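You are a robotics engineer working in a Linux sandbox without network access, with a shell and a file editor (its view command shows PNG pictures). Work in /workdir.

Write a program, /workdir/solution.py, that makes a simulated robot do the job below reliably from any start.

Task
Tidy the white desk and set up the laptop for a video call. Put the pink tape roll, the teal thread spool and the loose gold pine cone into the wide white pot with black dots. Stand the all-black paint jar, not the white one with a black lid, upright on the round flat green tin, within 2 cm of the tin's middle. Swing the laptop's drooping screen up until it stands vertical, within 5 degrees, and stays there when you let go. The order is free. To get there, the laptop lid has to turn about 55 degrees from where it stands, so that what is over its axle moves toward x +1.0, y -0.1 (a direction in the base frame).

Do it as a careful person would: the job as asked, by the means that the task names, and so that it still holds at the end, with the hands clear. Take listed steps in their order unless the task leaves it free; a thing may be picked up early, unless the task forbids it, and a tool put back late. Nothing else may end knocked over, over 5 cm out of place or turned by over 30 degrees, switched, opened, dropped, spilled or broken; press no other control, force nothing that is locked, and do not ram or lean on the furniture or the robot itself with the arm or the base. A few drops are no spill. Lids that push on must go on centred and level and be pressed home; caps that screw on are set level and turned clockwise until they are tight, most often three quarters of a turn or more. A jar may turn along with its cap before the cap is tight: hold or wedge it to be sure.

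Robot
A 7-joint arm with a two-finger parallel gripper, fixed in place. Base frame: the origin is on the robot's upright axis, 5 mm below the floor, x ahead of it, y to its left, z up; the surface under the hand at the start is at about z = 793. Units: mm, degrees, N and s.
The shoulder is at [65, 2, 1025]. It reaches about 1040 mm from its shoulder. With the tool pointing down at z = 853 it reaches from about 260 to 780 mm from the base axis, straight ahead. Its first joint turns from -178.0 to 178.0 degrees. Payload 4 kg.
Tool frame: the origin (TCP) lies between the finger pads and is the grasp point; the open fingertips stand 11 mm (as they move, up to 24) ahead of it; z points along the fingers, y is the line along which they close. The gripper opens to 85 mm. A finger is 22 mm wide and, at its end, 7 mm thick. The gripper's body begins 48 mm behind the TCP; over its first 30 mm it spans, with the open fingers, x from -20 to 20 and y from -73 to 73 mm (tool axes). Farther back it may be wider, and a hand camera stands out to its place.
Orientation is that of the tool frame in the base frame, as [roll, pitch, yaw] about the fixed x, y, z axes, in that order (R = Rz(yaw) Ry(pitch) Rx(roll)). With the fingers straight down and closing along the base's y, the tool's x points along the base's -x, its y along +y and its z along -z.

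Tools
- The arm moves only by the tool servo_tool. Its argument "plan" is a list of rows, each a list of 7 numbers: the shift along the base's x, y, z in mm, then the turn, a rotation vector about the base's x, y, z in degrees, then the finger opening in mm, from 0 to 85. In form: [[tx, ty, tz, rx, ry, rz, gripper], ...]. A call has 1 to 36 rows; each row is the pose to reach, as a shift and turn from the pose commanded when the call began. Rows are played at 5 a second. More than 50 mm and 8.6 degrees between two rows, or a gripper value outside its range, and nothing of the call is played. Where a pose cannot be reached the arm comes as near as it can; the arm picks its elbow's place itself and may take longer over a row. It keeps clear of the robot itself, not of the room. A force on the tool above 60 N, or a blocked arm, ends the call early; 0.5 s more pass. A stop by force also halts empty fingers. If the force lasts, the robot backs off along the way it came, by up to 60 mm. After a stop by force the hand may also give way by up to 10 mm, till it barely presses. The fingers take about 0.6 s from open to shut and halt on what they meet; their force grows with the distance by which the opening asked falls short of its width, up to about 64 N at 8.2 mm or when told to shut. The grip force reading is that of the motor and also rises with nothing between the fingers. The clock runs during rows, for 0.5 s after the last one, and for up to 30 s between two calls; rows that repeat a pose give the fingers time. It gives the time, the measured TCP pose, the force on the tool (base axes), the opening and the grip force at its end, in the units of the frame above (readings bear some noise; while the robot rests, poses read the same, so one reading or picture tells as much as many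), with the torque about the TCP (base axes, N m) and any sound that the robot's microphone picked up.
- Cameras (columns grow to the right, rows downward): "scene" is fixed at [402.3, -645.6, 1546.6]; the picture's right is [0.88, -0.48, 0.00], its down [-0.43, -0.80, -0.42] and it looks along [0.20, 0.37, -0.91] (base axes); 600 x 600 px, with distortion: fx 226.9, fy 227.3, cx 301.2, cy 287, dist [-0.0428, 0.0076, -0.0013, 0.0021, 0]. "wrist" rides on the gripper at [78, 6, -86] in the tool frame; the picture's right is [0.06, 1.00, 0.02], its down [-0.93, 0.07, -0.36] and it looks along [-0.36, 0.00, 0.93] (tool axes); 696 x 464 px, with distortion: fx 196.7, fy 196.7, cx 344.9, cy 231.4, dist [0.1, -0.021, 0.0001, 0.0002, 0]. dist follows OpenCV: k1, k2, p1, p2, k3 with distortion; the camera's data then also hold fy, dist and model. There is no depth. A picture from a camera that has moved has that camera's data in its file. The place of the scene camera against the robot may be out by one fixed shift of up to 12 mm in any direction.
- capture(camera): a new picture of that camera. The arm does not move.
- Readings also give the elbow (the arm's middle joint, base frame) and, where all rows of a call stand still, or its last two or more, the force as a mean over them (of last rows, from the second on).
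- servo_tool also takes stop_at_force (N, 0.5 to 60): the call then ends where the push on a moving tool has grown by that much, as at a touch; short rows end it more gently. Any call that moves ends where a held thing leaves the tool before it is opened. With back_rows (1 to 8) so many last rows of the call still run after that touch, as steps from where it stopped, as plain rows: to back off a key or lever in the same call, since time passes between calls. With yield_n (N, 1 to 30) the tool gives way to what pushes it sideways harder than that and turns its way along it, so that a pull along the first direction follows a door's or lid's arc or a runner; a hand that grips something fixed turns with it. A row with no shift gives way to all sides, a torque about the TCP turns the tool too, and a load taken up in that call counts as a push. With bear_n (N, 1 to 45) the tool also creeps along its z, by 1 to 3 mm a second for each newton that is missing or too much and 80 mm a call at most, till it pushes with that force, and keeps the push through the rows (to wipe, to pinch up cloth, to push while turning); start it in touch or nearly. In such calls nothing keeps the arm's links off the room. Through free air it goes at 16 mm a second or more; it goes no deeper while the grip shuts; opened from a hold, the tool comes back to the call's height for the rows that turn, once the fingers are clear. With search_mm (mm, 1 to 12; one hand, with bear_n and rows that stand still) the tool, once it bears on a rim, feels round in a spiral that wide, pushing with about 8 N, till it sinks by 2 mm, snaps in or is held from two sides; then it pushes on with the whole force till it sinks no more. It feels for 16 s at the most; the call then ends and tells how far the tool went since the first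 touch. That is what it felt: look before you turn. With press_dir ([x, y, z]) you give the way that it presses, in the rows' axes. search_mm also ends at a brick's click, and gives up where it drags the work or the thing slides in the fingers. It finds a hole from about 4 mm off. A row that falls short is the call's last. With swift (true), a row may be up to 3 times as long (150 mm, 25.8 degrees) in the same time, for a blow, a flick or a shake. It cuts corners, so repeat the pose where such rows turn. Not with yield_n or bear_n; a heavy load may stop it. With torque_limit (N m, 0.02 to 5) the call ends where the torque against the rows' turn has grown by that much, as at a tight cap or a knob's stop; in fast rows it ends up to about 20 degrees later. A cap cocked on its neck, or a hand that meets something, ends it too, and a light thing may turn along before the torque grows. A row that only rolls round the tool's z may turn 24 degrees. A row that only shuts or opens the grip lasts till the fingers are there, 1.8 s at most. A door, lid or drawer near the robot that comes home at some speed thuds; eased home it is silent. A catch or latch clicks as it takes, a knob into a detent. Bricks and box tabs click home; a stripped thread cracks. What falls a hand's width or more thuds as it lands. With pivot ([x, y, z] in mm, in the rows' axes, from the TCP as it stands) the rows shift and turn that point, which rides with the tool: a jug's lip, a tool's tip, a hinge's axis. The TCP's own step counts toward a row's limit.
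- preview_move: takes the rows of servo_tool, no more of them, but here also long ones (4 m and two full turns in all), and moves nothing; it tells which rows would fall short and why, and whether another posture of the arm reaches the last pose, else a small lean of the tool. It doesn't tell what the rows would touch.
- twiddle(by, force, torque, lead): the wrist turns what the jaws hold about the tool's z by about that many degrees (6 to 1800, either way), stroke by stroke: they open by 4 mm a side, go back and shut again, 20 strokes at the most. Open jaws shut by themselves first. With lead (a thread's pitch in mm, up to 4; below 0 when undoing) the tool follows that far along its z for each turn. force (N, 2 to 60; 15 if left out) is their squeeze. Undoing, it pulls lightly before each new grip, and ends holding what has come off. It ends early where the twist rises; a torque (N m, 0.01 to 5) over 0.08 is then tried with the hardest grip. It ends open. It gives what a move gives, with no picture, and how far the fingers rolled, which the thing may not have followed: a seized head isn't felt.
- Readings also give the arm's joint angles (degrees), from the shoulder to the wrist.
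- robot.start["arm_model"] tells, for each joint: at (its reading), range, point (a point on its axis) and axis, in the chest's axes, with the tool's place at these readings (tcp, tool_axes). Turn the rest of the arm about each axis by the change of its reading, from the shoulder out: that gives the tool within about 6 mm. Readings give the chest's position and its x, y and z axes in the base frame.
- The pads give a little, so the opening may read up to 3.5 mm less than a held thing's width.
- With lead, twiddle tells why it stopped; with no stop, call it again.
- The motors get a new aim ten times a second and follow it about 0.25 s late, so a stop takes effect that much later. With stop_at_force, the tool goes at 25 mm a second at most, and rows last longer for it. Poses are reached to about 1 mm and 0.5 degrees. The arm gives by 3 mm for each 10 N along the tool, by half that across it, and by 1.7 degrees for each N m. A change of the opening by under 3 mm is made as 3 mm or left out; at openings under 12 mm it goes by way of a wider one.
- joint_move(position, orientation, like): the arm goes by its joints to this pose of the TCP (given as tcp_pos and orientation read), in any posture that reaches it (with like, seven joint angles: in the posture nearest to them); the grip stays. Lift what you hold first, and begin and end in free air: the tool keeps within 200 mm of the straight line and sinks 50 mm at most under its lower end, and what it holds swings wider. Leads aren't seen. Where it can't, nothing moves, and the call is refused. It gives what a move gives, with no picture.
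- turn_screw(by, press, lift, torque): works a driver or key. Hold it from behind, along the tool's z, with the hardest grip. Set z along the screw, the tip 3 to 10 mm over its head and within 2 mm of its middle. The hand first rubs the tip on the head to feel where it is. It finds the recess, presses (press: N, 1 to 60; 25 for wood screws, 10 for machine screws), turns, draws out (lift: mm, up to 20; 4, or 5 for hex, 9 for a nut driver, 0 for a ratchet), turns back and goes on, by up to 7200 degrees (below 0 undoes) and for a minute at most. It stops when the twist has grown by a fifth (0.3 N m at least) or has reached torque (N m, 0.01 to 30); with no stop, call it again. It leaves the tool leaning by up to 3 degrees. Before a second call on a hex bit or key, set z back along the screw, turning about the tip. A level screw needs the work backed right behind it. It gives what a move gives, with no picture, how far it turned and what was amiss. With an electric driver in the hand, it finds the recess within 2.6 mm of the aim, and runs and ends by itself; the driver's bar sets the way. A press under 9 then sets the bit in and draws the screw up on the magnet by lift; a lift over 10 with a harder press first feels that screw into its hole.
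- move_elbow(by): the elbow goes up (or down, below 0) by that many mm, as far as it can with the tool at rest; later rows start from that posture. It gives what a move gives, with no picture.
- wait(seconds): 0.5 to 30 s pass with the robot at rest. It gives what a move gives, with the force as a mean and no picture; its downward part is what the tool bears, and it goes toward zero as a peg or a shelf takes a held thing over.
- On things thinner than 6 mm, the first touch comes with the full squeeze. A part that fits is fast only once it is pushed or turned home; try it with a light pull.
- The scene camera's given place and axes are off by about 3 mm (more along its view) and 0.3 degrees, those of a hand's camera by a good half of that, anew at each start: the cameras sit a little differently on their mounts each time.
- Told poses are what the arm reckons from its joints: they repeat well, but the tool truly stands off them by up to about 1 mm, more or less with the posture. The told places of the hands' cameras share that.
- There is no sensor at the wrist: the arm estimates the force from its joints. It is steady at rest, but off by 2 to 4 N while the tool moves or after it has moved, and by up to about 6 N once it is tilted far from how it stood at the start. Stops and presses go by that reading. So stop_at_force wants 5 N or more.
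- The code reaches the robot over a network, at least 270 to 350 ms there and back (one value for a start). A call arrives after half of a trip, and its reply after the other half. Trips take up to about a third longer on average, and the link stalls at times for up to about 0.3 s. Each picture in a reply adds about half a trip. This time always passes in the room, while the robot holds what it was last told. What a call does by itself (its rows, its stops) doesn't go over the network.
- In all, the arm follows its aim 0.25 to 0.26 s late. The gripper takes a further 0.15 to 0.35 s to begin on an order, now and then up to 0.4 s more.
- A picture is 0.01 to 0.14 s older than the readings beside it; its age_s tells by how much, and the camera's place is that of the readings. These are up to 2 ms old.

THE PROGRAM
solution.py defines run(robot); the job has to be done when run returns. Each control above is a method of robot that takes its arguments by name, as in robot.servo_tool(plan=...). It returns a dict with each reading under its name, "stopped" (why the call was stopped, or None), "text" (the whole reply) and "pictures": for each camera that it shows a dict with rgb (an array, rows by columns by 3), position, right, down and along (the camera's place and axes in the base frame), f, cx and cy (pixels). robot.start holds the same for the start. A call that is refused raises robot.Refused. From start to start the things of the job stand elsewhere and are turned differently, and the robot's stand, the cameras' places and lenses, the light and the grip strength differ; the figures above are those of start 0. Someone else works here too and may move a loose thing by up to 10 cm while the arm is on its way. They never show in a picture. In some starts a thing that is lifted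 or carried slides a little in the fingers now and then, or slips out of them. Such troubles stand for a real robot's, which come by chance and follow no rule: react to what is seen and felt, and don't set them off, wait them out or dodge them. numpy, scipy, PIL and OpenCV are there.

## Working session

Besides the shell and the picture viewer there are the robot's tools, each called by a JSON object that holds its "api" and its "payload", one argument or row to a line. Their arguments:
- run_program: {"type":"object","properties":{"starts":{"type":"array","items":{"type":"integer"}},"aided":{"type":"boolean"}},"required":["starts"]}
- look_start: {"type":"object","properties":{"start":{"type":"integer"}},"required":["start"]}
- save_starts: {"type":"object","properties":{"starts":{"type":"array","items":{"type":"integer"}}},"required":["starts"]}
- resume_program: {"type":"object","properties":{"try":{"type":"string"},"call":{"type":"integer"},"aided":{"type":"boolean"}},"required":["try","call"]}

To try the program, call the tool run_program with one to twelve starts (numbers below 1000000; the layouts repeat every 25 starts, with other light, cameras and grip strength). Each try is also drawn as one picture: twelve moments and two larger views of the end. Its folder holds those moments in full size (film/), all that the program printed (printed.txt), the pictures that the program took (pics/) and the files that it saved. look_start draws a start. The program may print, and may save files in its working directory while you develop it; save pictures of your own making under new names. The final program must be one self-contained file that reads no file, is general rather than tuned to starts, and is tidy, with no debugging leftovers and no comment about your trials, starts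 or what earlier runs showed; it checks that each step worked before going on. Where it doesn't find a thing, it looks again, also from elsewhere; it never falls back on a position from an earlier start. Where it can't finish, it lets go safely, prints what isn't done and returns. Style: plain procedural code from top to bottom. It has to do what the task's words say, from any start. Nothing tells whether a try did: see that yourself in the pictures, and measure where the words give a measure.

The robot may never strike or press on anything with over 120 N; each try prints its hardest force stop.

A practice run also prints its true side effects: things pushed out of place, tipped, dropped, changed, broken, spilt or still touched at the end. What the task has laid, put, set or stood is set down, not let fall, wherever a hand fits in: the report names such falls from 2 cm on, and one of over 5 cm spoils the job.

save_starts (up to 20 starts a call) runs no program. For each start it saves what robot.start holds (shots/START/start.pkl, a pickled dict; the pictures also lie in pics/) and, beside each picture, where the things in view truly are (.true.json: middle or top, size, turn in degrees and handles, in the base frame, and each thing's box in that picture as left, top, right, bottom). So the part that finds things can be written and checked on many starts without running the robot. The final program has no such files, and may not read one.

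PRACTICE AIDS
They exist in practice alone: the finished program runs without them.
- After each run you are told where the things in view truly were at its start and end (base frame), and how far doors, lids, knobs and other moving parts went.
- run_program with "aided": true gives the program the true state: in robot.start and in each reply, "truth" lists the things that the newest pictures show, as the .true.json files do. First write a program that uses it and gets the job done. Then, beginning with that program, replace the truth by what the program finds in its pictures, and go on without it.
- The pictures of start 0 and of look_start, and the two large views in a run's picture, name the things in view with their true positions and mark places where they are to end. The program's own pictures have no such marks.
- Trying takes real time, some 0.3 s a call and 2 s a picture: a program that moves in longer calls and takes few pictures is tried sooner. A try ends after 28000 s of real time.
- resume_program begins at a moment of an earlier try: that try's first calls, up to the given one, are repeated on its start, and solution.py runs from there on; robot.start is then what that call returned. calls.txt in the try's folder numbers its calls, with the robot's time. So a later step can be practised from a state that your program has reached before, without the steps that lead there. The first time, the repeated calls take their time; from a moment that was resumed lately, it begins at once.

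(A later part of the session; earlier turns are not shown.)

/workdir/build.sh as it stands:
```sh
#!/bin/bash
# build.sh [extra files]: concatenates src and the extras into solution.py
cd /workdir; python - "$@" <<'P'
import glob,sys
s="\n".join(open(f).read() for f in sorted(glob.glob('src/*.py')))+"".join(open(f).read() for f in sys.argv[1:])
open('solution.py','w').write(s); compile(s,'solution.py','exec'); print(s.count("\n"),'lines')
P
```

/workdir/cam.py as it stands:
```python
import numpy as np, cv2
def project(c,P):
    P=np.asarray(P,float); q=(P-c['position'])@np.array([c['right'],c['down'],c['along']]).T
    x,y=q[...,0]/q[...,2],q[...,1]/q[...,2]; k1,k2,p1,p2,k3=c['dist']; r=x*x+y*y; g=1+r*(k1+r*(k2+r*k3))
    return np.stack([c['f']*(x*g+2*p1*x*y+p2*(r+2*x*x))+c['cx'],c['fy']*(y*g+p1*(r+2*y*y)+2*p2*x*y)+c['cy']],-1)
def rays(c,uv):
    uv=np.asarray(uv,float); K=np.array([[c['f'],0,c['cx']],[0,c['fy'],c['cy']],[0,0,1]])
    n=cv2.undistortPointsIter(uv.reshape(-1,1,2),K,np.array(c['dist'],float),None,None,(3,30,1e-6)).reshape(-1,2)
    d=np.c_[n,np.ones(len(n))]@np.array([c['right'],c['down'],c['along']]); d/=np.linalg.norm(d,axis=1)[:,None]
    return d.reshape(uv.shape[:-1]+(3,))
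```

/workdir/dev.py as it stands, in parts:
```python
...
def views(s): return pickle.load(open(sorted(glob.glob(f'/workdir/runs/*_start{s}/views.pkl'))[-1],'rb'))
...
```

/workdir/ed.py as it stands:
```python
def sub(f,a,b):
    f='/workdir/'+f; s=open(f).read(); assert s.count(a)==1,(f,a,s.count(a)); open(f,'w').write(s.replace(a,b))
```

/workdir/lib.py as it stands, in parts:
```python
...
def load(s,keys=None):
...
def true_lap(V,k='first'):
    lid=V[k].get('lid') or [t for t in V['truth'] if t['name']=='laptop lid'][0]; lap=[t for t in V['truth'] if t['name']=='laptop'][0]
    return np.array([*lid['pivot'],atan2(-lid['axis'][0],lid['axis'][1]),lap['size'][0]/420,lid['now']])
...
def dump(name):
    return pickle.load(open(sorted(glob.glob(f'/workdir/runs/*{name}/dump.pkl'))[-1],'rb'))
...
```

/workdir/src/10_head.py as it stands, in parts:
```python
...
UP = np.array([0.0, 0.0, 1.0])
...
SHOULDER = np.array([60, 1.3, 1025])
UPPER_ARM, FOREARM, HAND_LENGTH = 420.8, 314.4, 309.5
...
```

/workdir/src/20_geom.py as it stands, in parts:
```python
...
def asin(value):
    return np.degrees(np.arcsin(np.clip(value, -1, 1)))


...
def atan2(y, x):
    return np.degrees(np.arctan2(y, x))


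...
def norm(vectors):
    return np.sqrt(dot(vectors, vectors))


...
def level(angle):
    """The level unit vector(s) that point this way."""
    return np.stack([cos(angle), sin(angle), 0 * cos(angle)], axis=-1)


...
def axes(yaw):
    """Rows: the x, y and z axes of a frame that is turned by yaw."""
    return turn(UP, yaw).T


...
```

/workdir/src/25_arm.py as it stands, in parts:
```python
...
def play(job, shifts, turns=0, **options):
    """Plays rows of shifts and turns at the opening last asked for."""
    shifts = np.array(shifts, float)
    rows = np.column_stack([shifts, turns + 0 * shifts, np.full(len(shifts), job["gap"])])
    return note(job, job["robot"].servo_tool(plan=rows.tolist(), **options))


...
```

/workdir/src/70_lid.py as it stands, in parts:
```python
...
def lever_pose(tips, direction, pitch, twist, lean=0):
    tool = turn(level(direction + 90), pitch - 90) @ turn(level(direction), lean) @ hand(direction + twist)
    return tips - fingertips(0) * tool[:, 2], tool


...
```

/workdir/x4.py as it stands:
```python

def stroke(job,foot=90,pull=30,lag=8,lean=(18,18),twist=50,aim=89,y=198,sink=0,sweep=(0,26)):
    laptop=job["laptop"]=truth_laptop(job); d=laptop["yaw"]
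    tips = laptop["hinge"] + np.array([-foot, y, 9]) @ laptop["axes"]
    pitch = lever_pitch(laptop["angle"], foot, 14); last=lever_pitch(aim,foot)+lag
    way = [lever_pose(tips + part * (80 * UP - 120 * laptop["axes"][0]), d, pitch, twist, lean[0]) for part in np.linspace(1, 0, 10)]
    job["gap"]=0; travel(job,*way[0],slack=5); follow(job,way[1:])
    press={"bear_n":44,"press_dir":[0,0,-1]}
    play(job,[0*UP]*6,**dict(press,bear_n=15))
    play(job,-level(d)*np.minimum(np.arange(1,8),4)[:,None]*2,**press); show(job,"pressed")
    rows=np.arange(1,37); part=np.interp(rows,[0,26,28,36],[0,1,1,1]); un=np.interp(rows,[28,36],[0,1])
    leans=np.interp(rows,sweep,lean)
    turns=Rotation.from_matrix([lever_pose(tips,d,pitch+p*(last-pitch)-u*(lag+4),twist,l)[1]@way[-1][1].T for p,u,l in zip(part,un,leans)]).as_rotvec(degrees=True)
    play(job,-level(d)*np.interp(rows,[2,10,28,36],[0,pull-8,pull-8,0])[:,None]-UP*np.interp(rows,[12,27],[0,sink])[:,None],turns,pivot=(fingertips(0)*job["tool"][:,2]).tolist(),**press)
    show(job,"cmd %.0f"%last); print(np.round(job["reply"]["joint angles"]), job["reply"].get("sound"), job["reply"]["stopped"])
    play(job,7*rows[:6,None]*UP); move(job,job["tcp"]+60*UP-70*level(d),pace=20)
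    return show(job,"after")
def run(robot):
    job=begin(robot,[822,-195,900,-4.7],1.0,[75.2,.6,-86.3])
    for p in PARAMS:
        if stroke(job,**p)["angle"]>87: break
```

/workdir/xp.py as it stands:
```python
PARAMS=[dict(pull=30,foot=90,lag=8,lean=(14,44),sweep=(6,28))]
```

```bash
cd /workdir && for r in 031 032 033 034; do echo == $r; cut -c1-170 runs/${r}_start254/printed.txt | head -34; done; cat x1.py | head -40
```

```text
== 031
free lid 62.6 tip -0.2 hinge [-31   3   0] yaw -1.0 pitch 58.9 tips [-90 199   9] F [0 0 2] M [-0.3  0.2 -0. ] 0.0 
pressed lid 62.5 tip -0.4 hinge [-30   2   0] yaw -1.1 pitch 56.8 tips [-90 199   3] F [-14   0  43] M [-0.2  0.5  0. ] 0.0 
63 lid 62.5 tip -0.1 hinge [-30   2   0] yaw -1.1 pitch 59.7 tips [-89 199   2] F [-5 -1 44] M [-0.1  0.1 -0.1] 0.0 
67 lid 62.6 tip -0.2 hinge [-30   2   0] yaw -1.1 pitch 61.0 tips [-88 198   2] F [ 0 -1  0] M [-0.1  0.1 -0. ] 0.0 row 7: the arm was blocked (hand on something out
== 032
free lid 62.6 tip -0.2 hinge [-31   3   0] yaw -1.0 pitch 58.7 tips [-89 198  10] F [0 1 2] M [-0.3  0.1  0. ] 0.0 
pressed lid 62.5 tip -0.1 hinge [-30   2   0] yaw -1.1 pitch 56.9 tips [-89 199   3] F [-12   0  42] M [-0.3  0.3 -0. ] 0.0 
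67 lid 62.8 tip -0.2 hinge [-30   2   0] yaw -1.1 pitch 61.6 tips [-89 199   2] F [-7  1 35] M [ 0.1 -2.3 -0.3] 0.0 
75 lid 65.1 tip 0.0 hinge [-30   2   0] yaw -1.1 pitch 64.6 tips [-92 198   2] F [-1 -1  1] M [-0.1  0.  -0.1] 0.0 row 2: the arm was blocked (hand on something out
83 lid 65.4 tip -0.2 hinge [-23   0   0] yaw -2.8 pitch 70.6 tips [-107  198    1] F [-5  1 11] M [ 0.1 -2.  -0.4] 0.0 
91 lid 65.9 tip -0.1 hinge [-14  -3   0] yaw -5.1 pitch 76.4 tips [-121  196    0] F [-7  2 25] M [ 0.2 -2.7 -0.3] 0.0 
99 lid 66.9 tip -0.1 hinge [-3 -7  0] yaw -8.6 pitch 83.6 tips [-140  193    0] F [0 0 3] M [-0.4  0.2  0. ] 0.0 row 2: the arm was blocked (hand on something out
== 033
90 0 0 [20.1, -1.3, 24.9] [-13.3, 0.1, 28.3] mu 0.63 [-6.8  0.5  0.4] 0.0 None
70 0 0 [19.7, -5.1, 24.6] [-12.4, -0.6, 26.4] mu 0.63 [-6.4  1.5  0.2] 0.0 None
70 0 4 [17.2, 0.6, 24.0] [-11.9, 2.6, 26.3] mu 0.58 [-7.9  0.5  0. ] 0.0 None
70 90 0 [16.5, -3.1, 26.0] [-13.9, 1.4, 26.2] mu 0.58 [-9.9  2.2 -0.1] 0.0 None
86 90 0 [17.9, -1.4, 25.7] [-13.6, -0.2, 26.1] mu 0.61 [-10.3   1.5   0.3] 0.0 None
80 50 18 [20.8, 5.5, 22.6] [-10.9, -0.1, 26.8] mu 0.64 [-5.8 -0.2  0.4] 0.0 None
Traceback (most recent call last):
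  File "solution.py", line 1154, in run
    move(job,*lever_pose(spot_+40*UP,0,pitch,twist,lean)); move(job,*lever_pose(spot_+12*UP,0,pitch,twist,lean))
                                                           ~~~~^^^^^^^^^^^^^^^^^^^^^^^^^^^^^^^^^^^^^^^^^^^^^^^^^
  File "solution.py", line 224, in move
    raise RuntimeError(f"a move ended early ({stopped or 'out of reach'})")
RuntimeError: a move ended early (out of reach)
== 034
pressed lid 62.5 tip -0.1 hinge [-31   3   0] yaw -1.0 pitch 55.2 tips [-90 198   3] F [-3  0 44] M [0.1 0.1 0.2] 0.0 
cmd 100 lid 81.4 tip 0.1 hinge [-25   2   0] yaw -2.2 pitch 89.1 tips [-105  199   -1] F [ 0 -2  3] M [0.  0.3 0.1] 0.0 row 30: the force on the tool passed its limit at
[ -4.  53.  11.  48. -27.  81.  60.]
after lid 81.4 tip 0.1 hinge [-22   1   0] yaw -3.3 pitch 90.3 tips [-182  195   99] F [ 1  0 -1] M [-0.2  0.4  0.1] 0.0 
pressed lid 81.4 tip 0.1 hinge [-23   1   0] yaw -2.8 pitch 75.3 tips [-89 200   0] F [-1 -1  2] M [-0.2  0.2  0. ] 0.0 row 7: the arm was blocked; the commanded pose is
cmd 100 lid 81.7 tip -0.1 hinge [-32   7   0] yaw -1.0 pitch 85.4 tips [-96 197   0] F [-1  0  3] M [-0.3  0.5 -0.1] 0.0 row 35: the force on the tool passed its limit at
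[ -8.  50.  -1.  56. -18.  72.  55.]
after lid 81.7 tip -0.1 hinge [-30   6   0] yaw -1.6 pitch 85.3 tips [-169  200  100] F [ 1 -1 -2] M [ 0.1  0.1 -0.1] 0.0 

def run(robot):
    job=begin(robot,[822,-195,900,-4.7],1.0,[75.2,.6,-86.3]); laptop=job["laptop"]; foot=90
    tips = laptop["hinge"] + np.array([-foot, 198, 9]) @ laptop["axes"]
    pitch = lever_pitch(laptop["angle"], foot, 12)
    way = [lever_pose(tips + part * (80 * UP - 120 * laptop["axes"][0]), laptop["yaw"], pitch, 50, 18) for part in np.linspace(1, 0, 10)]
    job["gap"]=0; travel(job,*way[0],slack=5); follow(job,way[1:]); show(job,"free")
    press={"bear_n":44,"press_dir":[0,0,-1]}
    play(job,[0*UP]*6,**dict(press,bear_n=15)); play(job,[0*UP]*6,**press); show(job,"pressed")
    rows=np.arange(1,3)[:,None]/2; d=laptop["yaw"]; tool=way[-1][1]
    for k in range(1,6):
        st=play(job,-level(d)*rows*(5 if k<4 else 0),level(d+90)*rows*8,pivot=(fingertips(0)*tool[:,2]).tolist(),**press); tool=turn(level(d+90),8)@tool
        show(job,"%.0f"%(pitch+8*k))
```

```bash
cd /workdir && python -c "
from PIL import Image
ims=[Image.open(f'runs/{r}') for r in ['034_start254/film/04_196s.png','034_start254/film/05_203s.png']]
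print(Image.open('runs/034_start254/film.png').size)
W=Image.new('RGB',(1280,400))
for i,m in enumerate(ims): W.paste(m,(640*i,0))
W.save('v/a.png')"; grep -n "182\|80\.6" *.py | grep -v solution | cut -c1-200 | head; cat exp_lever.py | head -50
```

```text
(1280, 1000)
e23.py:28:                th1=pitch_for(89,rb,181,80.6)+lag
e23.py:36:            th0=pitch_for(an,rb,181,80.6,16)
e23.py:46:            if kind=='B': th1=pitch_for(64,rb,183,80.6)+7
e23.py:57:        if kind!='A': lag=th1-pitch_for(tr('laptop lid')['now'],rb,182,80.6); print('lag',lag)
import numpy as np, cv2, pickle, time
from scipy.spatial.transform import Rotation as Ro
np.set_printoptions(suppress=True,precision=1,linewidth=200)
S={}
def note(r):
    if 'tcp_pos' in r:
        S['r']=r; S['p']=np.array(r['tcp_pos'],float); S['R']=Ro.from_euler('xyz',r['orientation'],degrees=True).as_matrix()
    for t in r.get('truth',[]) or []:
        if isinstance(t,dict): S.setdefault('T',[]).append(t)
    return r
def toolR(heading,tilt=0,side=0):
    # heading: direction (deg) in which the tool's x (camera) points; tilt>0 lifts the camera side
    return (Ro.from_euler('z',heading,degrees=True)*Ro.from_euler('x',180,degrees=True)*Ro.from_euler('y',tilt,degrees=True)*Ro.from_euler('x',side,degrees=True)).as_matrix()
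def rows_to(p,R,g,step=45,turn=8):
    d=np.array(p,float)-S['p']; rv=Ro.from_matrix(R@S['R'].T).as_rotvec(degrees=True)
    n=int(max(1,np.ceil(np.linalg.norm(d)/step),np.ceil(np.linalg.norm(rv)/turn)))
    return [[*map(float,d*k/n),*map(float,rv*k/n),float(g)] for k in range(1,n+1)]
def move(robot,p,R=None,g=None,step=45,**kw):
    if R is None: R=S['R']
    if g is None: g=S.get('g',85)
    S['g']=g
    return note(robot.servo_tool(plan=rows_to(p,R,g,step),**kw))
def jmove(robot,p,R,like):
    return note(robot.joint_move(position=[float(x) for x in p],orientation=[float(x) for x in Ro.from_matrix(R).as_euler('xyz',degrees=True)],like=[float(x) for x in like]))
def tr(name,near=None):
    L=[t for t in S['T'] if t['name']==name and (near is None or np.linalg.norm(np.array(t['centre'])-near)<200)]
    return L[-1]
def true_frame():
    lid=tr('laptop lid'); tin=tr('wax tin'); z=tin['foot_top_z'][0]; sc=tin['size'][0]/108
    ay=np.array(lid['axis']);ay/=np.linalg.norm(ay); ax=np.cross(ay,[0,0,1]); D=np.array([ax,ay,[0,0,1]])
    o=np.array(lid['pivot']);o[2]=z
    return o,D,sc,np.degrees(np.arctan2(ax[1],ax[0]))
def pr(n):
    r=S['r']; print(n,r['tcp_pos'],r['ft_force'],r['finger_gap'],r['grip_force'],np.round(r['joint angles']).astype(int),(r['stopped'] or '')[:60],r.get('sound',''))
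def lidinfo():
    t=tr('laptop lid'); print('     ',t['centre'],t['pivot'],t['now'],[(u['centre'],u['tilt']) for u in S['r']['truth'] if u['name'] in('laptop','laptop riser')])
def path(robot,poses,**kw):
    rows=[[*map(float,np.array(p)-S['p']),*map(float,Ro.from_matrix(R@S['R'].T).as_rotvec(degrees=True)),float(g)] for p,R,g in poses]
    S['g']=poses[-1][2]
    return note(robot.servo_tool(plan=rows,**kw))
def Hd(D,th,roll=0,yaw=0):
    # tool pitched th below level, pointing at the lid; roll 0: camera to the left, roll 90: camera on top
    t=np.radians(th); z=np.array([np.cos(t),0,-np.sin(t)]); x=np.array([0,1.,0]); R=np.c_[x,np.cross(z,x),z]
    return D.T@Ro.from_euler('z',yaw,degrees=True).as_matrix()@R@Ro.from_euler('z',roll,degrees=True).as_matrix()
def posture(p,R):
    w=np.array(p)-309.5*R[:,2]-[60,1.3,1025]; r=np.hypot(w[0],w[1]); d=min(np.hypot(r,w[2]),735); a,b=420.8,314.4
    q1=np.arctan2(w[1],w[0]); q4=np.pi-np.arccos((a*a+b*b-d*d)/(2*a*b)); q2=np.arctan2(r,w[2])-np.arccos((a*a+d*d-b*b)/(2*a*d))
    M=Ro.from_euler('ZY',[q1,q2+q4]).as_matrix().T@R@np.diag([-1,-1,1.])
    e=Ro.from_matrix(M).as_euler('ZYZ',degrees=True)
    if abs(e[0])>90: e=np.array([e[0]+180,-e[1],e[2]+180])
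```

View /workdir/v/a.png

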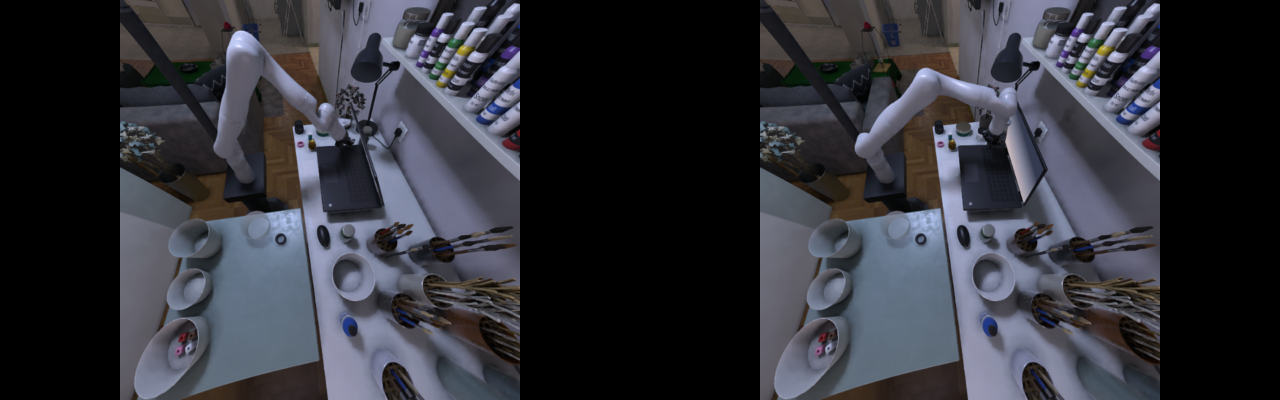

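```bash
cd /workdir && echo "PARAMS=[dict(pull=28,foot=62,lag=14,lean=(14,40),sweep=(10,28))]" > xp.py; ./build.sh exh.py x4.py xp.py
```

```text
1169 lines
```

{"api": "resume_program", "payload": {
  "try": "030_start254",
  "call": 66,
  "aided": true
}}

```text
start 254: the program ran to its end; ended at 206 s after 12 calls; force stops 1, the hardest at 67 N; side effects: none; picture: runs/038_start254/film.png
truly, at the start (base frame, mm): paper tape roll middle [435.0, 172.0, 810.0], turned 179.0 degrees; polka dot pot middle [535.0, -656.0, 869.0], turned -95.0 degrees; thread spool middle [509.0, 210.0, 832.0], turned -107.0 degrees; pine cone middle [508.0, 125.0, 836.0], turned -110.0 degrees; chalk paint pot middle [443.0, 311.0, 842.0], turned 139.0 degrees; wax tin middle [616.0, 279.0, 827.0], turned -83.0 degrees; laptop lid middle [705.0, -185.0, 982.0], turned to 35.0 degrees (shut 0.0, open 125.0); note slip middle [469.0, -42.0, 803.0], its own corners [[428.0, 25.0, 803.0], [425.0, -107.0, 803.0], [510.0, -108.0, 803.0], [512.0, 24.0, 803.0]], 100% lying open; note slip middle [467.0, -190.0, 803.0], its own corners [[421.0, -126.0, 803.0], [428.0, -258.0, 803.0], [513.0, -254.0, 803.0], [505.0, -122.0, 803.0]], 100% lying open; laptop middle [679.0, -183.0, 886.0], turned -95.0 degrees; chalk paint pot middle [725.0, 188.0, 842.0], turned -91.0 degrees
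truly, at the end (base frame, mm): paper tape roll middle [435.0, 172.0, 810.0], turned 179.0 degrees; polka dot pot middle [535.0, -656.0, 869.0], turned -95.0 degrees; thread spool middle [509.0, 210.0, 832.0], turned -107.0 degrees; pine cone middle [508.0, 125.0, 836.0], turned -110.0 degrees; chalk paint pot middle [443.0, 311.0, 842.0], turned 139.0 degrees; wax tin middle [616.0, 279.0, 827.0], turned -83.0 degrees; laptop lid middle [795.0, -197.0, 1043.0], turned to 86.4 degrees (shut 0.0, open 125.0); laptop middle [662.0, -178.0, 886.0], turned -98.0 degrees; bead jar middle [848.0, 85.0, 876.0], turned -112.0 degrees; laptop riser middle [663.0, -181.0, 839.0], turned -96.0 degrees; chalk paint pot middle [725.0, 188.0, 842.0], turned -91.0 degrees; note slip middle [469.0, -42.0, 803.0], its own corners [[428.0, 25.0, 803.0], [425.0, -107.0, 803.0], [510.0, -108.0, 803.0], [512.0, 24.0, 803.0]], 100% lying open; arm lamp middle [841.0, 159.0, 1082.0], turned -91.0 degrees; note slip middle [467.0, -190.0, 803.0], its own corners [[421.0, -126.0, 803.0], [428.0, -258.0, 803.0], [513.0, -254.0, 803.0], [505.0, -122.0, 803.0]], 100% lying open; arm lamp switch middle [900.0, 217.0, 834.0], turned to -9.0 degrees (shut -9.0, open 9.0); arm lamp plug middle [1038.0, 35.0, 940.0], turned -91.0 degrees
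truly, parts that move: laptop lid turns from 0 (shut) to 125 (open) degrees: 35 at the start, 35 to 86.4 on the way, 86.4 at the end; arm lamp switch turns from -9 (shut) to 9 (open) degrees: -9 at the start, -9 to -9 on the way, -9 at the end
pressed lid 62.5 tip -0.1 hinge [-31   3   0] yaw -1.0 pitch 47.3 tips [-62 198   4] F [-1  0 44] M [-0.2  0.1  0.3] 0.0 
cmd 97 lid 86.4 tip -0.0 hinge [-19  -2   0] yaw -2.8 pitch 85.6 tips [-80 199   3] F [-1 -1  3] M [-0.1  0.3  0. ] 0.0 row 29: the force on the tool passed its limit at
[-14.  59.   5.  44. -41.  82.  70.] None stopped in row 29: the force on the tool passed its limit at 67 N (the readings are from after the stop); the commanded pose is now the measured one
after lid 86.4 tip -0.0 hinge [-18  -3   0] yaw -3.3 pitch 87.0 tips [-154  197  103] F [ 2  0 -1] M [-0.1  0.3  0.1] 0.0
```

```bash
cd /workdir && sed -i 's/part=np.interp(rows,\[0,26,28,36\],\[0,1,1,1\])/part=np.interp(rows,[0,28,36],[0,1,1])/' x4.py && echo "PARAMS=[dict(pull=28,foot=40,lag=14,lean=(18,18),sweep=(10,28))]" > xp.py; ./build.sh exh.py x4.py xp.py
```

```text
1169 lines
```

{"api": "resume_program", "payload": {
  "try": "030_start254",
  "call": 66,
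  "aided": true
}}

```text
start 254: the program ran to its end; ended at 210 s after 13 calls; force stops 0; side effects: none; picture: runs/039_start254/film.png
truly, at the start (base frame, mm): paper tape roll middle [435.0, 172.0, 810.0], turned 179.0 degrees; polka dot pot middle [535.0, -656.0, 869.0], turned -95.0 degrees; thread spool middle [509.0, 210.0, 832.0], turned -107.0 degrees; pine cone middle [508.0, 125.0, 836.0], turned -110.0 degrees; chalk paint pot middle [443.0, 311.0, 842.0], turned 139.0 degrees; wax tin middle [616.0, 279.0, 827.0], turned -83.0 degrees; laptop lid middle [705.0, -185.0, 982.0], turned to 35.0 degrees (shut 0.0, open 125.0); note slip middle [469.0, -42.0, 803.0], its own corners [[428.0, 25.0, 803.0], [425.0, -107.0, 803.0], [510.0, -108.0, 803.0], [512.0, 24.0, 803.0]], 100% lying open; note slip middle [467.0, -190.0, 803.0], its own corners [[421.0, -126.0, 803.0], [428.0, -258.0, 803.0], [513.0, -254.0, 803.0], [505.0, -122.0, 803.0]], 100% lying open; laptop middle [679.0, -183.0, 886.0], turned -95.0 degrees; chalk paint pot middle [725.0, 188.0, 842.0], turned -91.0 degrees
truly, at the end (base frame, mm): paper tape roll middle [435.0, 172.0, 810.0], turned 179.0 degrees; polka dot pot middle [535.0, -656.0, 869.0], turned -95.0 degrees; thread spool middle [509.0, 210.0, 832.0], turned -107.0 degrees; pine cone middle [508.0, 125.0, 836.0], turned -110.0 degrees; chalk paint pot middle [443.0, 311.0, 842.0], turned 139.0 degrees; wax tin middle [616.0, 279.0, 827.0], turned -83.0 degrees; laptop lid middle [816.0, -196.0, 1035.0], turned to 70.6 degrees (shut 0.0, open 125.0); bead jar middle [848.0, 85.0, 876.0], turned -112.0 degrees; laptop middle [720.0, -201.0, 886.0], turned -87.0 degrees; laptop riser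 middle [654.0, -181.0, 839.0], turned -95.0 degrees; chalk paint pot middle [725.0, 188.0, 842.0], turned -91.0 degrees; arm lamp middle [841.0, 159.0, 1082.0], turned -91.0 degrees; note slip middle [469.0, -42.0, 803.0], its own corners [[428.0, 25.0, 803.0], [425.0, -107.0, 803.0], [510.0, -108.0, 803.0], [512.0, 24.0, 803.0]], 100% lying open; arm lamp plug middle [1038.0, 35.0, 940.0], turned -91.0 degrees; arm lamp switch middle [900.0, 217.0, 834.0], turned to -9.0 degrees (shut -9.0, open 9.0); pine cone topiary middle [795.0, 320.0, 936.0], turned -77.0 degrees
truly, parts that move: laptop lid turns from 0 (shut) to 125 (open) degrees: 35 at the start, 35 to 70.6 on the way, 70.6 at the end; arm lamp switch turns from -9 (shut) to 9 (open) degrees: -9 at the start, -9 to -9 on the way, -9 at the end
pressed lid 62.5 tip -0.1 hinge [-30   2   0] yaw -1.1 pitch 41.0 tips [-39 198   5] F [1 0 2] M [-0.2  0.4 -0.1] 0.0 row 7: the arm was blocked (hand on something out
cmd 91 lid 70.6 tip 0.1 hinge [33  6  0] yaw 10.4 pitch 59.1 tips [-54 199   2] F [-4  0  0] M [-0.1 -0.9 -0. ] 0.0 row 36: the arm was blocked (hand on something ou
[  1.  45.  20.  74. -51.  46.  88.] None stopped in row 36: the arm was blocked (hand on something outside); the commanded pose is now the measured one
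after lid 70.6 tip -0.2 hinge [42  2  0] yaw 7.6 pitch 61.3 tips [-142  212  104] F [ 2  0 -2] M [0.1 0.3 0.1] 0.0
```

```bash
cd /workdir && echo "PARAMS=[dict(pull=36,foot=70,lag=12,lean=(18,18)),dict(pull=36,foot=60,lag=16,lean=(18,18)),dict(pull=36,foot=60,lag=18,lean=(18,18))]" > xp.py; sed -i 's/\["angle"\]>87/["angle"]>88/' x4.py; ./build.sh exh.py x4.py xp.py
```

```text
1169 lines
```

{"api": "resume_program", "payload": {
  "try": "030_start254",
  "call": 66,
  "aided": true
}}

```text
start 254: the program ran to its end; ended at 253 s after 36 calls; force stops 3, the hardest at 76 N; side effects: none; picture: runs/040_start254/film.png
truly, at the start (base frame, mm): paper tape roll middle [435.0, 172.0, 810.0], turned 179.0 degrees; polka dot pot middle [535.0, -656.0, 869.0], turned -95.0 degrees; thread spool middle [509.0, 210.0, 832.0], turned -107.0 degrees; pine cone middle [508.0, 125.0, 836.0], turned -110.0 degrees; chalk paint pot middle [443.0, 311.0, 842.0], turned 139.0 degrees; wax tin middle [616.0, 279.0, 827.0], turned -83.0 degrees; laptop lid middle [705.0, -185.0, 982.0], turned to 35.0 degrees (shut 0.0, open 125.0); note slip middle [469.0, -42.0, 803.0], its own corners [[428.0, 25.0, 803.0], [425.0, -107.0, 803.0], [510.0, -108.0, 803.0], [512.0, 24.0, 803.0]], 100% lying open; note slip middle [467.0, -190.0, 803.0], its own corners [[421.0, -126.0, 803.0], [428.0, -258.0, 803.0], [513.0, -254.0, 803.0], [505.0, -122.0, 803.0]], 100% lying open; laptop middle [679.0, -183.0, 886.0], turned -95.0 degrees; chalk paint pot middle [725.0, 188.0, 842.0], turned -91.0 degrees
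truly, at the end (base frame, mm): paper tape roll middle [435.0, 172.0, 810.0], turned 179.0 degrees; polka dot pot middle [535.0, -656.0, 869.0], turned -95.0 degrees; thread spool middle [509.0, 210.0, 832.0], turned -107.0 degrees; pine cone middle [508.0, 125.0, 836.0], turned -110.0 degrees; chalk paint pot middle [443.0, 311.0, 842.0], turned 139.0 degrees; wax tin middle [616.0, 279.0, 827.0], turned -83.0 degrees; laptop lid middle [795.0, -189.0, 1043.0], turned to 84.6 degrees (shut 0.0, open 125.0); bead jar middle [848.0, 85.0, 876.0], turned -112.0 degrees; laptop middle [665.0, -169.0, 886.0], turned -99.0 degrees; chalk paint pot middle [725.0, 188.0, 842.0], turned -91.0 degrees; laptop riser middle [649.0, -176.0, 839.0], turned -94.0 degrees; arm lamp middle [841.0, 159.0, 1082.0], turned -91.0 degrees; note slip middle [469.0, -42.0, 803.0], its own corners [[428.0, 25.0, 803.0], [425.0, -107.0, 803.0], [510.0, -108.0, 803.0], [512.0, 24.0, 803.0]], 100% lying open; arm lamp switch middle [900.0, 217.0, 834.0], turned to -9.0 degrees (shut -9.0, open 9.0); arm lamp plug middle [1038.0, 35.0, 940.0], turned -91.0 degrees; pine cone topiary middle [795.0, 320.0, 936.0], turned -77.0 degrees
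truly, parts that move: laptop lid turns from 0 (shut) to 125 (open) degrees: 35 at the start, 35 to 84.6 on the way, 84.6 at the end; arm lamp switch turns from -9 (shut) to 9 (open) degrees: -9 at the start, -9 to -9 on the way, -9 at the end
pressed lid 62.5 tip -0.1 hinge [-31   3   0] yaw -1.0 pitch 49.4 tips [-70 198   4] F [-2 -1 44] M [ 0.1 -0.   0.1] 0.0 
cmd 98 lid 83.5 tip 0.1 hinge [-26   3   0] yaw -1.6 pitch 84.8 tips [-85 198   0] F [-5 -1  4] M [-0.3 -0.9 -0.3] 0.0 row 31: the force on the tool passed its limit at
[ -3.  52.  15.  51. -32.  76.  64.] None stopped in row 31: the force on the tool passed its limit at 76 N (the readings are from after the stop); the commanded pose is now the measured one
after lid 83.5 tip 0.1 hinge [-24   2   0] yaw -2.8 pitch 85.8 tips [-163  197  100] F [ 3 -2  0] M [0.2 0.5 0. ] 0.0 
pressed lid 83.5 tip 0.1 hinge [-24   2   0] yaw -2.8 pitch 70.2 tips [-59 197   1] F [1 0 1] M [-0.2  0.3 -0.1] 0.0 row 7: the arm was blocked (hand on something out
cmd 99 lid 84.3 tip 0.1 hinge [-21   4   0] yaw -3.3 pitch 77.3 tips [-62 196   0] F [-2  0  3] M [-0.3  0.1 -0.1] 0.0 row 34: the force on the tool passed its limit at
[ -8.  51.   0.  54. -21.  64.  59.] None stopped in row 34: the force on the tool passed its limit at 65 N (the readings are from after the stop); the commanded pose is now the measured one
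after lid 84.4 tip -0.0 hinge [-19   3   0] yaw -3.9 pitch 77.7 tips [-135  195  101] F [-1  0 -1] M [-0.1 -0.  -0.1] 0.0 
pressed lid 84.4 tip -0.0 hinge [-19   3   0] yaw -3.9 pitch 71.0 tips [-59 197   1] F [-1 -1  0] M [-0.1 -0.1  0. ] 0.0 row 7: the arm was blocked (hand on something out
cmd 101 lid 84.5 tip 0.2 hinge [-16   5   0] yaw -3.3 pitch 76.8 tips [-59 197   0] F [-2  0  4] M [-0.3  0.2  0. ] 0.0 row 35: the force on the tool passed its limit at
[ -8.  52.  -1.  53. -20.  64.  57.] None stopped in row 35: the force on the tool passed its limit at 63 N (the readings are from after the stop); the commanded pose is now the measured one
after lid 84.6 tip 0.1 hinge [-14   4   0] yaw -3.9 pitch 77.1 tips [-132  198  100] F [0 0 0] M [-0.1 -0.1  0. ] 0.0
```

```bash
cd /workdir && sed -n '66,84p' runs/040_start254/calls.txt | tr '\n' ';'; python - <<'E'
from ed import sub
s=open('x4.py').read()
s=s.replace('play(job,-level(d)*np.minimum(np.arange(1,8),4)[:,None]*2,**press)','play(job,[0*UP]*6,**press)').replace('[2,10,28,36],[0,pull-8,pull-8,0]','[0,ramp_,28,36],[0,pull,pull,8]').replace('sweep=(0,26)','sweep=(0,26),ramp_=18')
open('x4.py','w').write(s)
E
echo "PARAMS=[dict(pull=32,foot=90,lag=15,lean=(38,10),sweep=(12,28))]" > xp.py; ./build.sh exh.py x4.py xp.py
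```

```text
66 182.3 s capture;67 182.8 s capture;68 183.2 s capture;69 187.2 s servo_tool;70 188.8 s joint_move;71 191.4 s servo_tool;72 193.4 s servo_tool;73 195.6 s servo_tool;74 195.9 s capture;75 203.0 s servo_tool;76 203.3 s capture;77 205.4 s servo_tool;78 207.2 s servo_tool;79 207.5 s capture;80 207.9 s capture;81 209.4 s servo_tool;82 211.4 s joint_move;83 214.0 s servo_tool;84 216.0 s servo_tool;1169 lines
```

{"api": "resume_program", "payload": {
  "try": "040_start254",
  "call": 79,
  "aided": true
}}

```text
start 254: the program ran to its end; ended at 229 s after 13 calls; force stops 2, the hardest at 76 N; side effects: laptop was pushed out of place; picture: runs/041_start254/film.png
truly, at the start (base frame, mm): paper tape roll middle [435.0, 172.0, 810.0], turned 179.0 degrees; polka dot pot middle [535.0, -656.0, 869.0], turned -95.0 degrees; thread spool middle [509.0, 210.0, 832.0], turned -107.0 degrees; pine cone middle [508.0, 125.0, 836.0], turned -110.0 degrees; chalk paint pot middle [443.0, 311.0, 842.0], turned 139.0 degrees; wax tin middle [616.0, 279.0, 827.0], turned -83.0 degrees; laptop lid middle [705.0, -185.0, 982.0], turned to 35.0 degrees (shut 0.0, open 125.0); note slip middle [469.0, -42.0, 803.0], its own corners [[428.0, 25.0, 803.0], [425.0, -107.0, 803.0], [510.0, -108.0, 803.0], [512.0, 24.0, 803.0]], 100% lying open; note slip middle [467.0, -190.0, 803.0], its own corners [[421.0, -126.0, 803.0], [428.0, -258.0, 803.0], [513.0, -254.0, 803.0], [505.0, -122.0, 803.0]], 100% lying open; laptop middle [679.0, -183.0, 886.0], turned -95.0 degrees; chalk paint pot middle [725.0, 188.0, 842.0], turned -91.0 degrees
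truly, at the end (base frame, mm): paper tape roll middle [435.0, 172.0, 810.0], turned 179.0 degrees; polka dot pot middle [535.0, -656.0, 869.0], turned -95.0 degrees; thread spool middle [509.0, 210.0, 832.0], turned -107.0 degrees; pine cone middle [508.0, 125.0, 836.0], turned -110.0 degrees; chalk paint pot middle [443.0, 311.0, 842.0], turned 139.0 degrees; wax tin middle [616.0, 279.0, 827.0], turned -83.0 degrees; laptop lid middle [869.0, -167.0, 1043.0], turned to 86.3 degrees (shut 0.0, open 125.0); laptop riser middle [673.0, -172.0, 839.0], turned -93.0 degrees; bead jar middle [848.0, 85.0, 876.0], turned -112.0 degrees; laptop middle [736.0, -188.0, 886.0], turned -81.0 degrees; chalk paint pot middle [725.0, 188.0, 842.0], turned -91.0 degrees; note slip middle [469.0, -42.0, 803.0], its own corners [[428.0, 25.0, 803.0], [425.0, -107.0, 803.0], [510.0, -108.0, 803.0], [512.0, 24.0, 803.0]], 100% lying open; arm lamp middle [841.0, 159.0, 1082.0], turned -91.0 degrees; note slip middle [467.0, -190.0, 803.0], its own corners [[421.0, -126.0, 803.0], [428.0, -258.0, 803.0], [513.0, -254.0, 803.0], [505.0, -122.0, 803.0]], 100% lying open; pine cone topiary middle [795.0, 320.0, 936.0], turned -77.0 degrees; laptop power key middle [656.0, -388.0, 897.0], slid to -0.0 (shut 0.0, open 3.0)
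truly, parts that move: laptop lid turns from 0 (shut) to 125 (open) degrees: 35 at the start, 35 to 86.3 on the way, 86.3 at the end; arm lamp switch turns from -9 (shut) to 9 (open) degrees: -9 at the start, -9 to -9 on the way, -9 at the end; laptop power key slides from 0 (shut) to 3 (open) mm: -0 at the start, -0 to -0 on the way, -0 at the end
pressed lid 83.5 tip 0.1 hinge [-24   2   0] yaw -2.8 pitch 81.0 tips [-91 198   3] F [-13  -2  43] M [-0.2  0.5  0. ] 0.0 
cmd 107 lid 86.3 tip -0.3 hinge [57 29  0] yaw 13.3 pitch 89.7 tips [-109  198    3] F [ 1  2 -1] M [-0.4  0.3  0. ] 0.0 row 28: the force on the tool passed its limit at
[ -7.  69.   8.  14. -27. 103.  47.] None stopped in row 28: the force on the tool passed its limit at 61 N (the readings are from after the stop); the commanded pose is now the measured one
after lid 86.3 tip -0.3 hinge [57 29  0] yaw 13.3 pitch 91.1 tips [-183  218   80] F [ 3 -2 -1] M [0.2 0.5 0.2] 0.0
```

```bash
cd /workdir && cat > t21.py <<'E'
import json,glob,numpy as np
exec("\n".join(open(f).read() for f in sorted(glob.glob('src/*.py'))))
for s in range(25):
    T={}
    for f in glob.glob(f'shots/{s}/pics/*.true.json')+glob.glob(f'shots/{s}/*.true.json'):
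        d=json.load(open(f)); d=d if isinstance(d,list) else d.get('things',d)
        for t in d:
            if isinstance(t,dict): T.setdefault(t['name'],[]).append(t)
    L=T['laptop lid'][0]; yaw=atan2(-L["axis"][0],L["axis"][1]); A=axes(yaw); h=np.array(L['pivot'],float); sc=T['laptop'][0]['size'][0]/418
    r=T.get('laptop riser',[None])[0]
    best=0
    for fp in range(40,220,2):
        tips=h+np.array([-fp-31,192*sc+6,-10])@A
        p=90+asin((fp+10)/199)-23.9
        P,R=lever_pose(tips,yaw,p,50,18)
        if norm(P-HAND_LENGTH*R[:,2]-SHOULDER)<715: best=fp
    sl=[max((A@(np.array(c)-h))[0] for c in t.get('corners',t.get('own_corners',[[0,0,0]]))) for t in T.get('note slip',[])[:2]]
    print(s,'sc %.2f yaw %.0f'%(sc,yaw),'max foot+pull',best,'riser',r and (np.round(A@(r['centre']-h)),r['size']),'slips',np.round(sl))
print(T['note slip'][0])
E
python t21.py
```

```text
Traceback (most recent call last):
  File "/workdir/t21.py", line 9, in <module>
    L=T['laptop lid'][0]; yaw=atan2(-L["axis"][0],L["axis"][1]); A=axes(yaw); h=np.array(L['pivot'],float); sc=T['laptop'][0]['size'][0]/418
                                                                                                               ~^^^^^^^^^^
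KeyError: 'laptop'
```

```bash
cd /workdir && sed -i "s/sc=T\['laptop'\]\[0\]\['size'\]\[0\]\/418/sc=max(L['size'])\/418/" t21.py && sed -i "s/^print(T\['note slip'\]\[0\])/print(L)/" t21.py && python t21.py | cut -c1-260
```

```text
Traceback (most recent call last):
  File "/workdir/t21.py", line 9, in <module>
    L=T['laptop lid'][0]; yaw=atan2(-L["axis"][0],L["axis"][1]); A=axes(yaw); h=np.array(L['pivot'],float); sc=max(L['size'])/418
                                                                                                                   ~^^^^^^^^
KeyError: 'size'
```

```bash
cd /workdir && python - <<'E'
import json,glob,pickle
seen=set()
V=pickle.load(open('runs/030_start254/dump.pkl','rb'))
for v in V:
    for t in v['truth'] or []:
        if t['name'] in('laptop','laptop riser','note slip','laptop lid') and t['name'] not in seen: seen.add(t['name']); print(str(t)[:520])
E
cat lib.py | head -30
```

```text
{'name': 'laptop lid', 'centre': [705.0, -185.0, 982.0], 'moves': 'turns', 'axis': [0.08, 1.0, 0.0], 'pivot': [822.0, -195.0, 900.0], 'now': 35.0, 'shut_open': [0.0, 125.0]}
{'name': 'note slip', 'centre': [469.0, -42.0, 803.0], 'corners': [[510.0, -108.0, 803.0], [512.0, 24.0, 803.0], [428.0, 25.0, 803.0], [425.0, -107.0, 803.0]], 'top_z': 803.0, 'own_corners': [[428.0, 25.0, 803.0], [425.0, -107.0, 803.0], [510.0, -108.0, 803.0], [512.0, 24.0, 803.0]], 'lies_open': 1.0}
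{'name': 'laptop', 'centre': [679.0, -183.0, 886.0], 'size': [424.0, 295.0, 19.0], 'yaw': -95.0, 'tilt': 0, 'foot_top_z': [876.0, 895.0]}
{'name': 'laptop riser', 'centre': [677.0, -183.0, 839.0], 'size': [370.0, 249.0, 74.0], 'yaw': -95.0, 'tilt': 0, 'foot_top_z': [802.0, 876.0]}
import glob
for _f in sorted(glob.glob('/workdir/src/*.py')): exec(compile(open(_f).read(),_f,'exec'))
import dev,pickle,time
from dev import grid,bgr
np.set_printoptions(suppress=True,precision=1,linewidth=200)
def load(s,keys=None):
    V=dev.views(s); c=V['start']; st=dev.start(s%25); R0=Rotation.from_euler('xyz',st['orientation'],degrees=True).as_matrix()
    A0=np.array([c['right'],c['down'],c['along']])@R0; e0=np.array([79,0,-83.])
    out={'truth':V['truth']}
    for k,c in V.items():
        if k=='truth' or (keys and k not in keys and k!='first'): continue
        if k=='scene': out[k]=prepare(c); continue
        R=np.array([c['right'],c['down'],c['along']]).T@A0; out[k]=prepare(c,c['position']-R@e0,R,[[(-22,-80,-90),(22,80,-40)],[(-15,33,-45),(15,64,14)],[(-15,-64,-45),(15,-33,14)]])
    return out
def true_lap(V,k='first'):
    lid=V[k].get('lid') or [t for t in V['truth'] if t['name']=='laptop lid'][0]; lap=[t for t in V['truth'] if t['name']=='laptop'][0]
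    return np.array([*lid['pivot'],atan2(-lid['axis'][0],lid['axis'][1]),lap['size'][0]/420,lid['now']])
def draw(view,pts,col=(0,0,255),im=None,z=2):
    if im is None: im=cv2.resize(np.uint8(np.clip(bgr(view)*(200/np.percentile(view['rgb'],95)),0,255)),None,fx=z,fy=z,interpolation=cv2.INTER_CUBIC)
    for u,v in project(view,pts): cv2.circle(im,(int(round(((u+.5)*z-.5)*4)),int(round(((v+.5)*z-.5)*4))),4,col,-1,cv2.LINE_AA,2)
    return im
NAMES={'tape':'paper tape roll','spool':'thread spool','cone':'pine cone','jar':'chalk paint pot','tin':'wax tin','pot':'polka dot pot'}
def true_thing(V,n):
    o=true_lap(V)
    return min([t for t in V['truth'] if t['name']==NAMES[n]],key=lambda t:norm(axes(o[3])@(t['centre']-o[:3])-[-400,400,-70]))
def dump(name):
    return pickle.load(open(sorted(glob.glob(f'/workdir/runs/*{name}/dump.pkl'))[-1],'rb'))
def raw(d): return dict(d['picture'],rgb=cv2.imdecode(d['picture']['rgb'],1))
def view_of(d): return prepare(raw(d),d['tcp'],d['tool'],d['boxes'])
```

```bash
cd /workdir && cat > t21.py <<'E'
from lib import *
for s in range(25):
    V=dev.views(s); o=true_lap(V); h,yaw,sc=o[:3],o[3],o[4]; A=axes(yaw); T={}
    for t in V['truth']: T.setdefault(t['name'],[]).append(t)
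    r=T.get('laptop riser',[None])[0]
    best=0
    for fp in range(40,190,2):
        tips=h+np.array([-fp-31,192*sc+6,-10])@A
        p=90+asin((fp+10)/199)-23.9
        P,R=lever_pose(tips,yaw,p,50,18)
        if norm(P-HAND_LENGTH*R[:,2]-SHOULDER)<715: best=fp
    front=(A@(r['centre']-h))[0]-r['size'][1]/2 if r else np.nan
    sl=sorted({(int((A@(t['centre']-h))[1]),round(float(front-max((A@(np.array(c)-h))[0] for c in t['corners'])),0)) for t in T.get('note slip',[])})
    print(s,'sc %.2f yaw %.0f'%(sc,yaw),'f+p',best,'slips',sl)
E
python t21.py | cut -c1-200
```

```text
Traceback (most recent call last):
  File "/workdir/t21.py", line 3, in <module>
    V=dev.views(s); o=true_lap(V); h,yaw,sc=o[:3],o[3],o[4]; A=axes(yaw); T={}
                      ~~~~~~~~^^^
  File "/workdir/lib.py", line 16, in true_lap
    lid=V[k].get('lid') or [t for t in V['truth'] if t['name']=='laptop lid'][0]; lap=[t for t in V['truth'] if t['name']=='laptop'][0]
        ~^^^
KeyError: 'first'
```

```bash
cd /workdir && sed -i "s/o=true_lap(V);/o=true_lap(V,'start');/" t21.py && python t21.py | cut -c1-200
```

```text
Traceback (most recent call last):
  File "/workdir/t21.py", line 3, in <module>
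    V=dev.views(s); o=true_lap(V,'start'); h,yaw,sc=o[:3],o[3],o[4]; A=axes(yaw); T={}
                      ~~~~~~~~^^^^^^^^^^^
  File "/workdir/lib.py", line 16, in true_lap
    lid=V[k].get('lid') or [t for t in V['truth'] if t['name']=='laptop lid'][0]; lap=[t for t in V['truth'] if t['name']=='laptop'][0]
        ~^^^
KeyError: 'start'
```

```bash
cd /workdir && grep -n "def views" -A14 dev.py | cut -c1-200; ls runs | head -70 | tr '\n' ' '
```

```text
27:def views(s): return pickle.load(open(sorted(glob.glob(f'/workdir/runs/*_start{s}/views.pkl'))[-1],'rb'))
28-def grid(ims,n,path):
29-    ims=list(ims)
30-    while len(ims)%n: ims.append(ims[0]*0)
31-    cv2.imwrite(path,np.vstack([np.hstack(ims[i:i+n]) for i in range(0,len(ims),n)]))
32-def bgr(c): return c['rgb'][:,:,::-1].copy()
33-def pic(path):
34-    c=json.load(open(path.replace('.png','.json'))); c['rgb']=cv2.imread(path)[:,:,::-1].copy()
35-    for k in('position','right','down','along'): c[k]=np.array(c[k])
36-    return c
37-def plane_view(c,o,ex,ey,xs,ys):
38-    X,Y=np.meshgrid(xs,ys);P=o+X[...,None]*ex+Y[...,None]*ey;uv=project(c,P).astype(np.float32)
39-    q=(P-c['position']);ok=(q@c['along'])>0.4*np.linalg.norm(q,axis=-1);uv[~ok]=-1
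40-    return cv2.remap(bgr(c),uv[...,0],uv[...,1],cv2.INTER_CUBIC)
003_start2 004_start26 005_start100 005_start103 006_start100 006_start110 007_start100 007_start5 007_start8 008_start0 008_start100 008_start25 008_start50 009_start1 009_start10 009_start100 009_start2 009_start25 009_start3 009_start4 009_start6 009_start7 009_start9 010_start25 010_start6 011_start5 012_start0 012_start2 012_start25 013_start10 013_start25 014_start100 014_start5 015_start100 015_start6 016_start100 017_start100 017_start6 018_start100 018_start6 019_start0 020_start100 020_start25 020_start6 021_start100 021_start25 022_start100 022_start25 022_start6 023_start100 023_start25 023_start6 024_start201 024_start203 024_start205 024_start210 025_start204 025_start208 025_start211 025_start215 025_start220 025_start228 026_start204 026_start228 027_start211 027_start228 028_start211 028_start228 029_start250 029_start255 
```

```bash
cd /workdir && cat > t21.py <<'E'
from lib import *
import json
def gather(s):
    T=[]
    for f in glob.glob('shots/*/**/*.true.json',recursive=True):
        if int(f.split('/')[1])%25==s and int(f.split('/')[1])<25:
            d=json.load(open(f)); T+=[t for t in (d if isinstance(d,list) else d.get('things')) if isinstance(t,dict)]
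    for f in sorted(glob.glob('runs/*/dump.pkl')):
        if int(f.split('start')[1].split('/')[0])%25==s and f[5:8] in('025','029','030'):
            T=[t for v in pickle.load(open(f,'rb'))[:8] for t in v['truth'] or []]; break
    return T
for s in range(25):
    T={}
    for t in gather(s): T.setdefault(t['name'],[]).append(t)
    L=T['laptop lid'][0]; yaw=atan2(-L["axis"][0],L["axis"][1]); A=axes(yaw); h=np.array(L['pivot'],float); sc=norm(h-L['centre'])/142.5
    best=0
    for fp in range(40,190,2):
        tips=h+np.array([-fp-31,192*sc+6,-10])@A
        p=90+asin((fp+10)/199)-23.9
        P,R=lever_pose(tips,yaw,p,50,18)
        if norm(P-HAND_LENGTH*R[:,2]-SHOULDER)<715: best=fp
    front=-267*sc
    sl=sorted({(int((A@(t['centre']-h))[1])//10*10,int(front-max((A@(np.array(c)-h))[0] for c in t['corners']))) for t in T.get('note slip',[])})
    print(s,'sc %.2f yaw %.0f'%(sc,yaw),'f+p',best,sl)
E
python t21.py | cut -c1-200
```

```text
0 sc 1.00 yaw -5 f+p 160 [(-180, 18), (-30, 33), (120, 48)]
1 sc 0.91 yaw -8 f+p 180 [(-160, 19), (-30, 31), (110, 44)]
2 sc 0.98 yaw -6 f+p 168 [(-170, 18), (-30, 33), (110, 46)]
3 sc 0.98 yaw 43 f+p 154 [(-170, 21), (-30, 36), (120, 50)]
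4 sc 1.01 yaw -5 f+p 92 [(-180, 21), (-30, 34), (120, 49)]
5 sc 1.02 yaw -0 f+p 64 [(-180, 22), (-30, 36), (120, 51)]
6 sc 1.00 yaw -10 f+p 152 []
7 sc 0.98 yaw -7 f+p 160 [(-30, 33), (110, 48)]
8 sc 1.01 yaw -1 f+p 96 [(-180, 21), (-30, 35), (120, 50)]
9 sc 1.01 yaw 2 f+p 118 [(-180, 18), (-30, 34), (120, 49)]
10 sc 0.89 yaw -10 f+p 170 [(-150, 17), (-30, 29), (100, 42)]
11 sc 0.92 yaw -4 f+p 158 [(110, 43)]
12 sc 0.99 yaw 1 f+p 172 [(120, 47)]
13 sc 1.01 yaw -4 f+p 164 []
14 sc 1.02 yaw 2 f+p 128 [(120, 50)]
15 sc 0.93 yaw 2 f+p 128 [(-160, 18)]
16 sc 1.00 yaw -1 f+p 132 [(-180, 20), (-30, 35)]
17 sc 1.02 yaw -6 f+p 130 [(-30, 34), (120, 49)]
18 sc 1.01 yaw -7 f+p 154 [(-30, 33), (120, 47)]
19 sc 0.98 yaw -3 f+p 150 [(-30, 33), (120, 47)]
20 sc 0.89 yaw 1 f+p 184 [(-160, 19), (-30, 31), (100, 45)]
21 sc 0.99 yaw -2 f+p 142 [(-170, 18), (-30, 32), (110, 47)]
22 sc 0.99 yaw -1 f+p 150 [(-30, 31), (110, 46)]
23 sc 0.90 yaw -5 f+p 170 []
24 sc 0.92 yaw -4 f+p 122 [(-160, 17), (-30, 31), (110, 44)]
```

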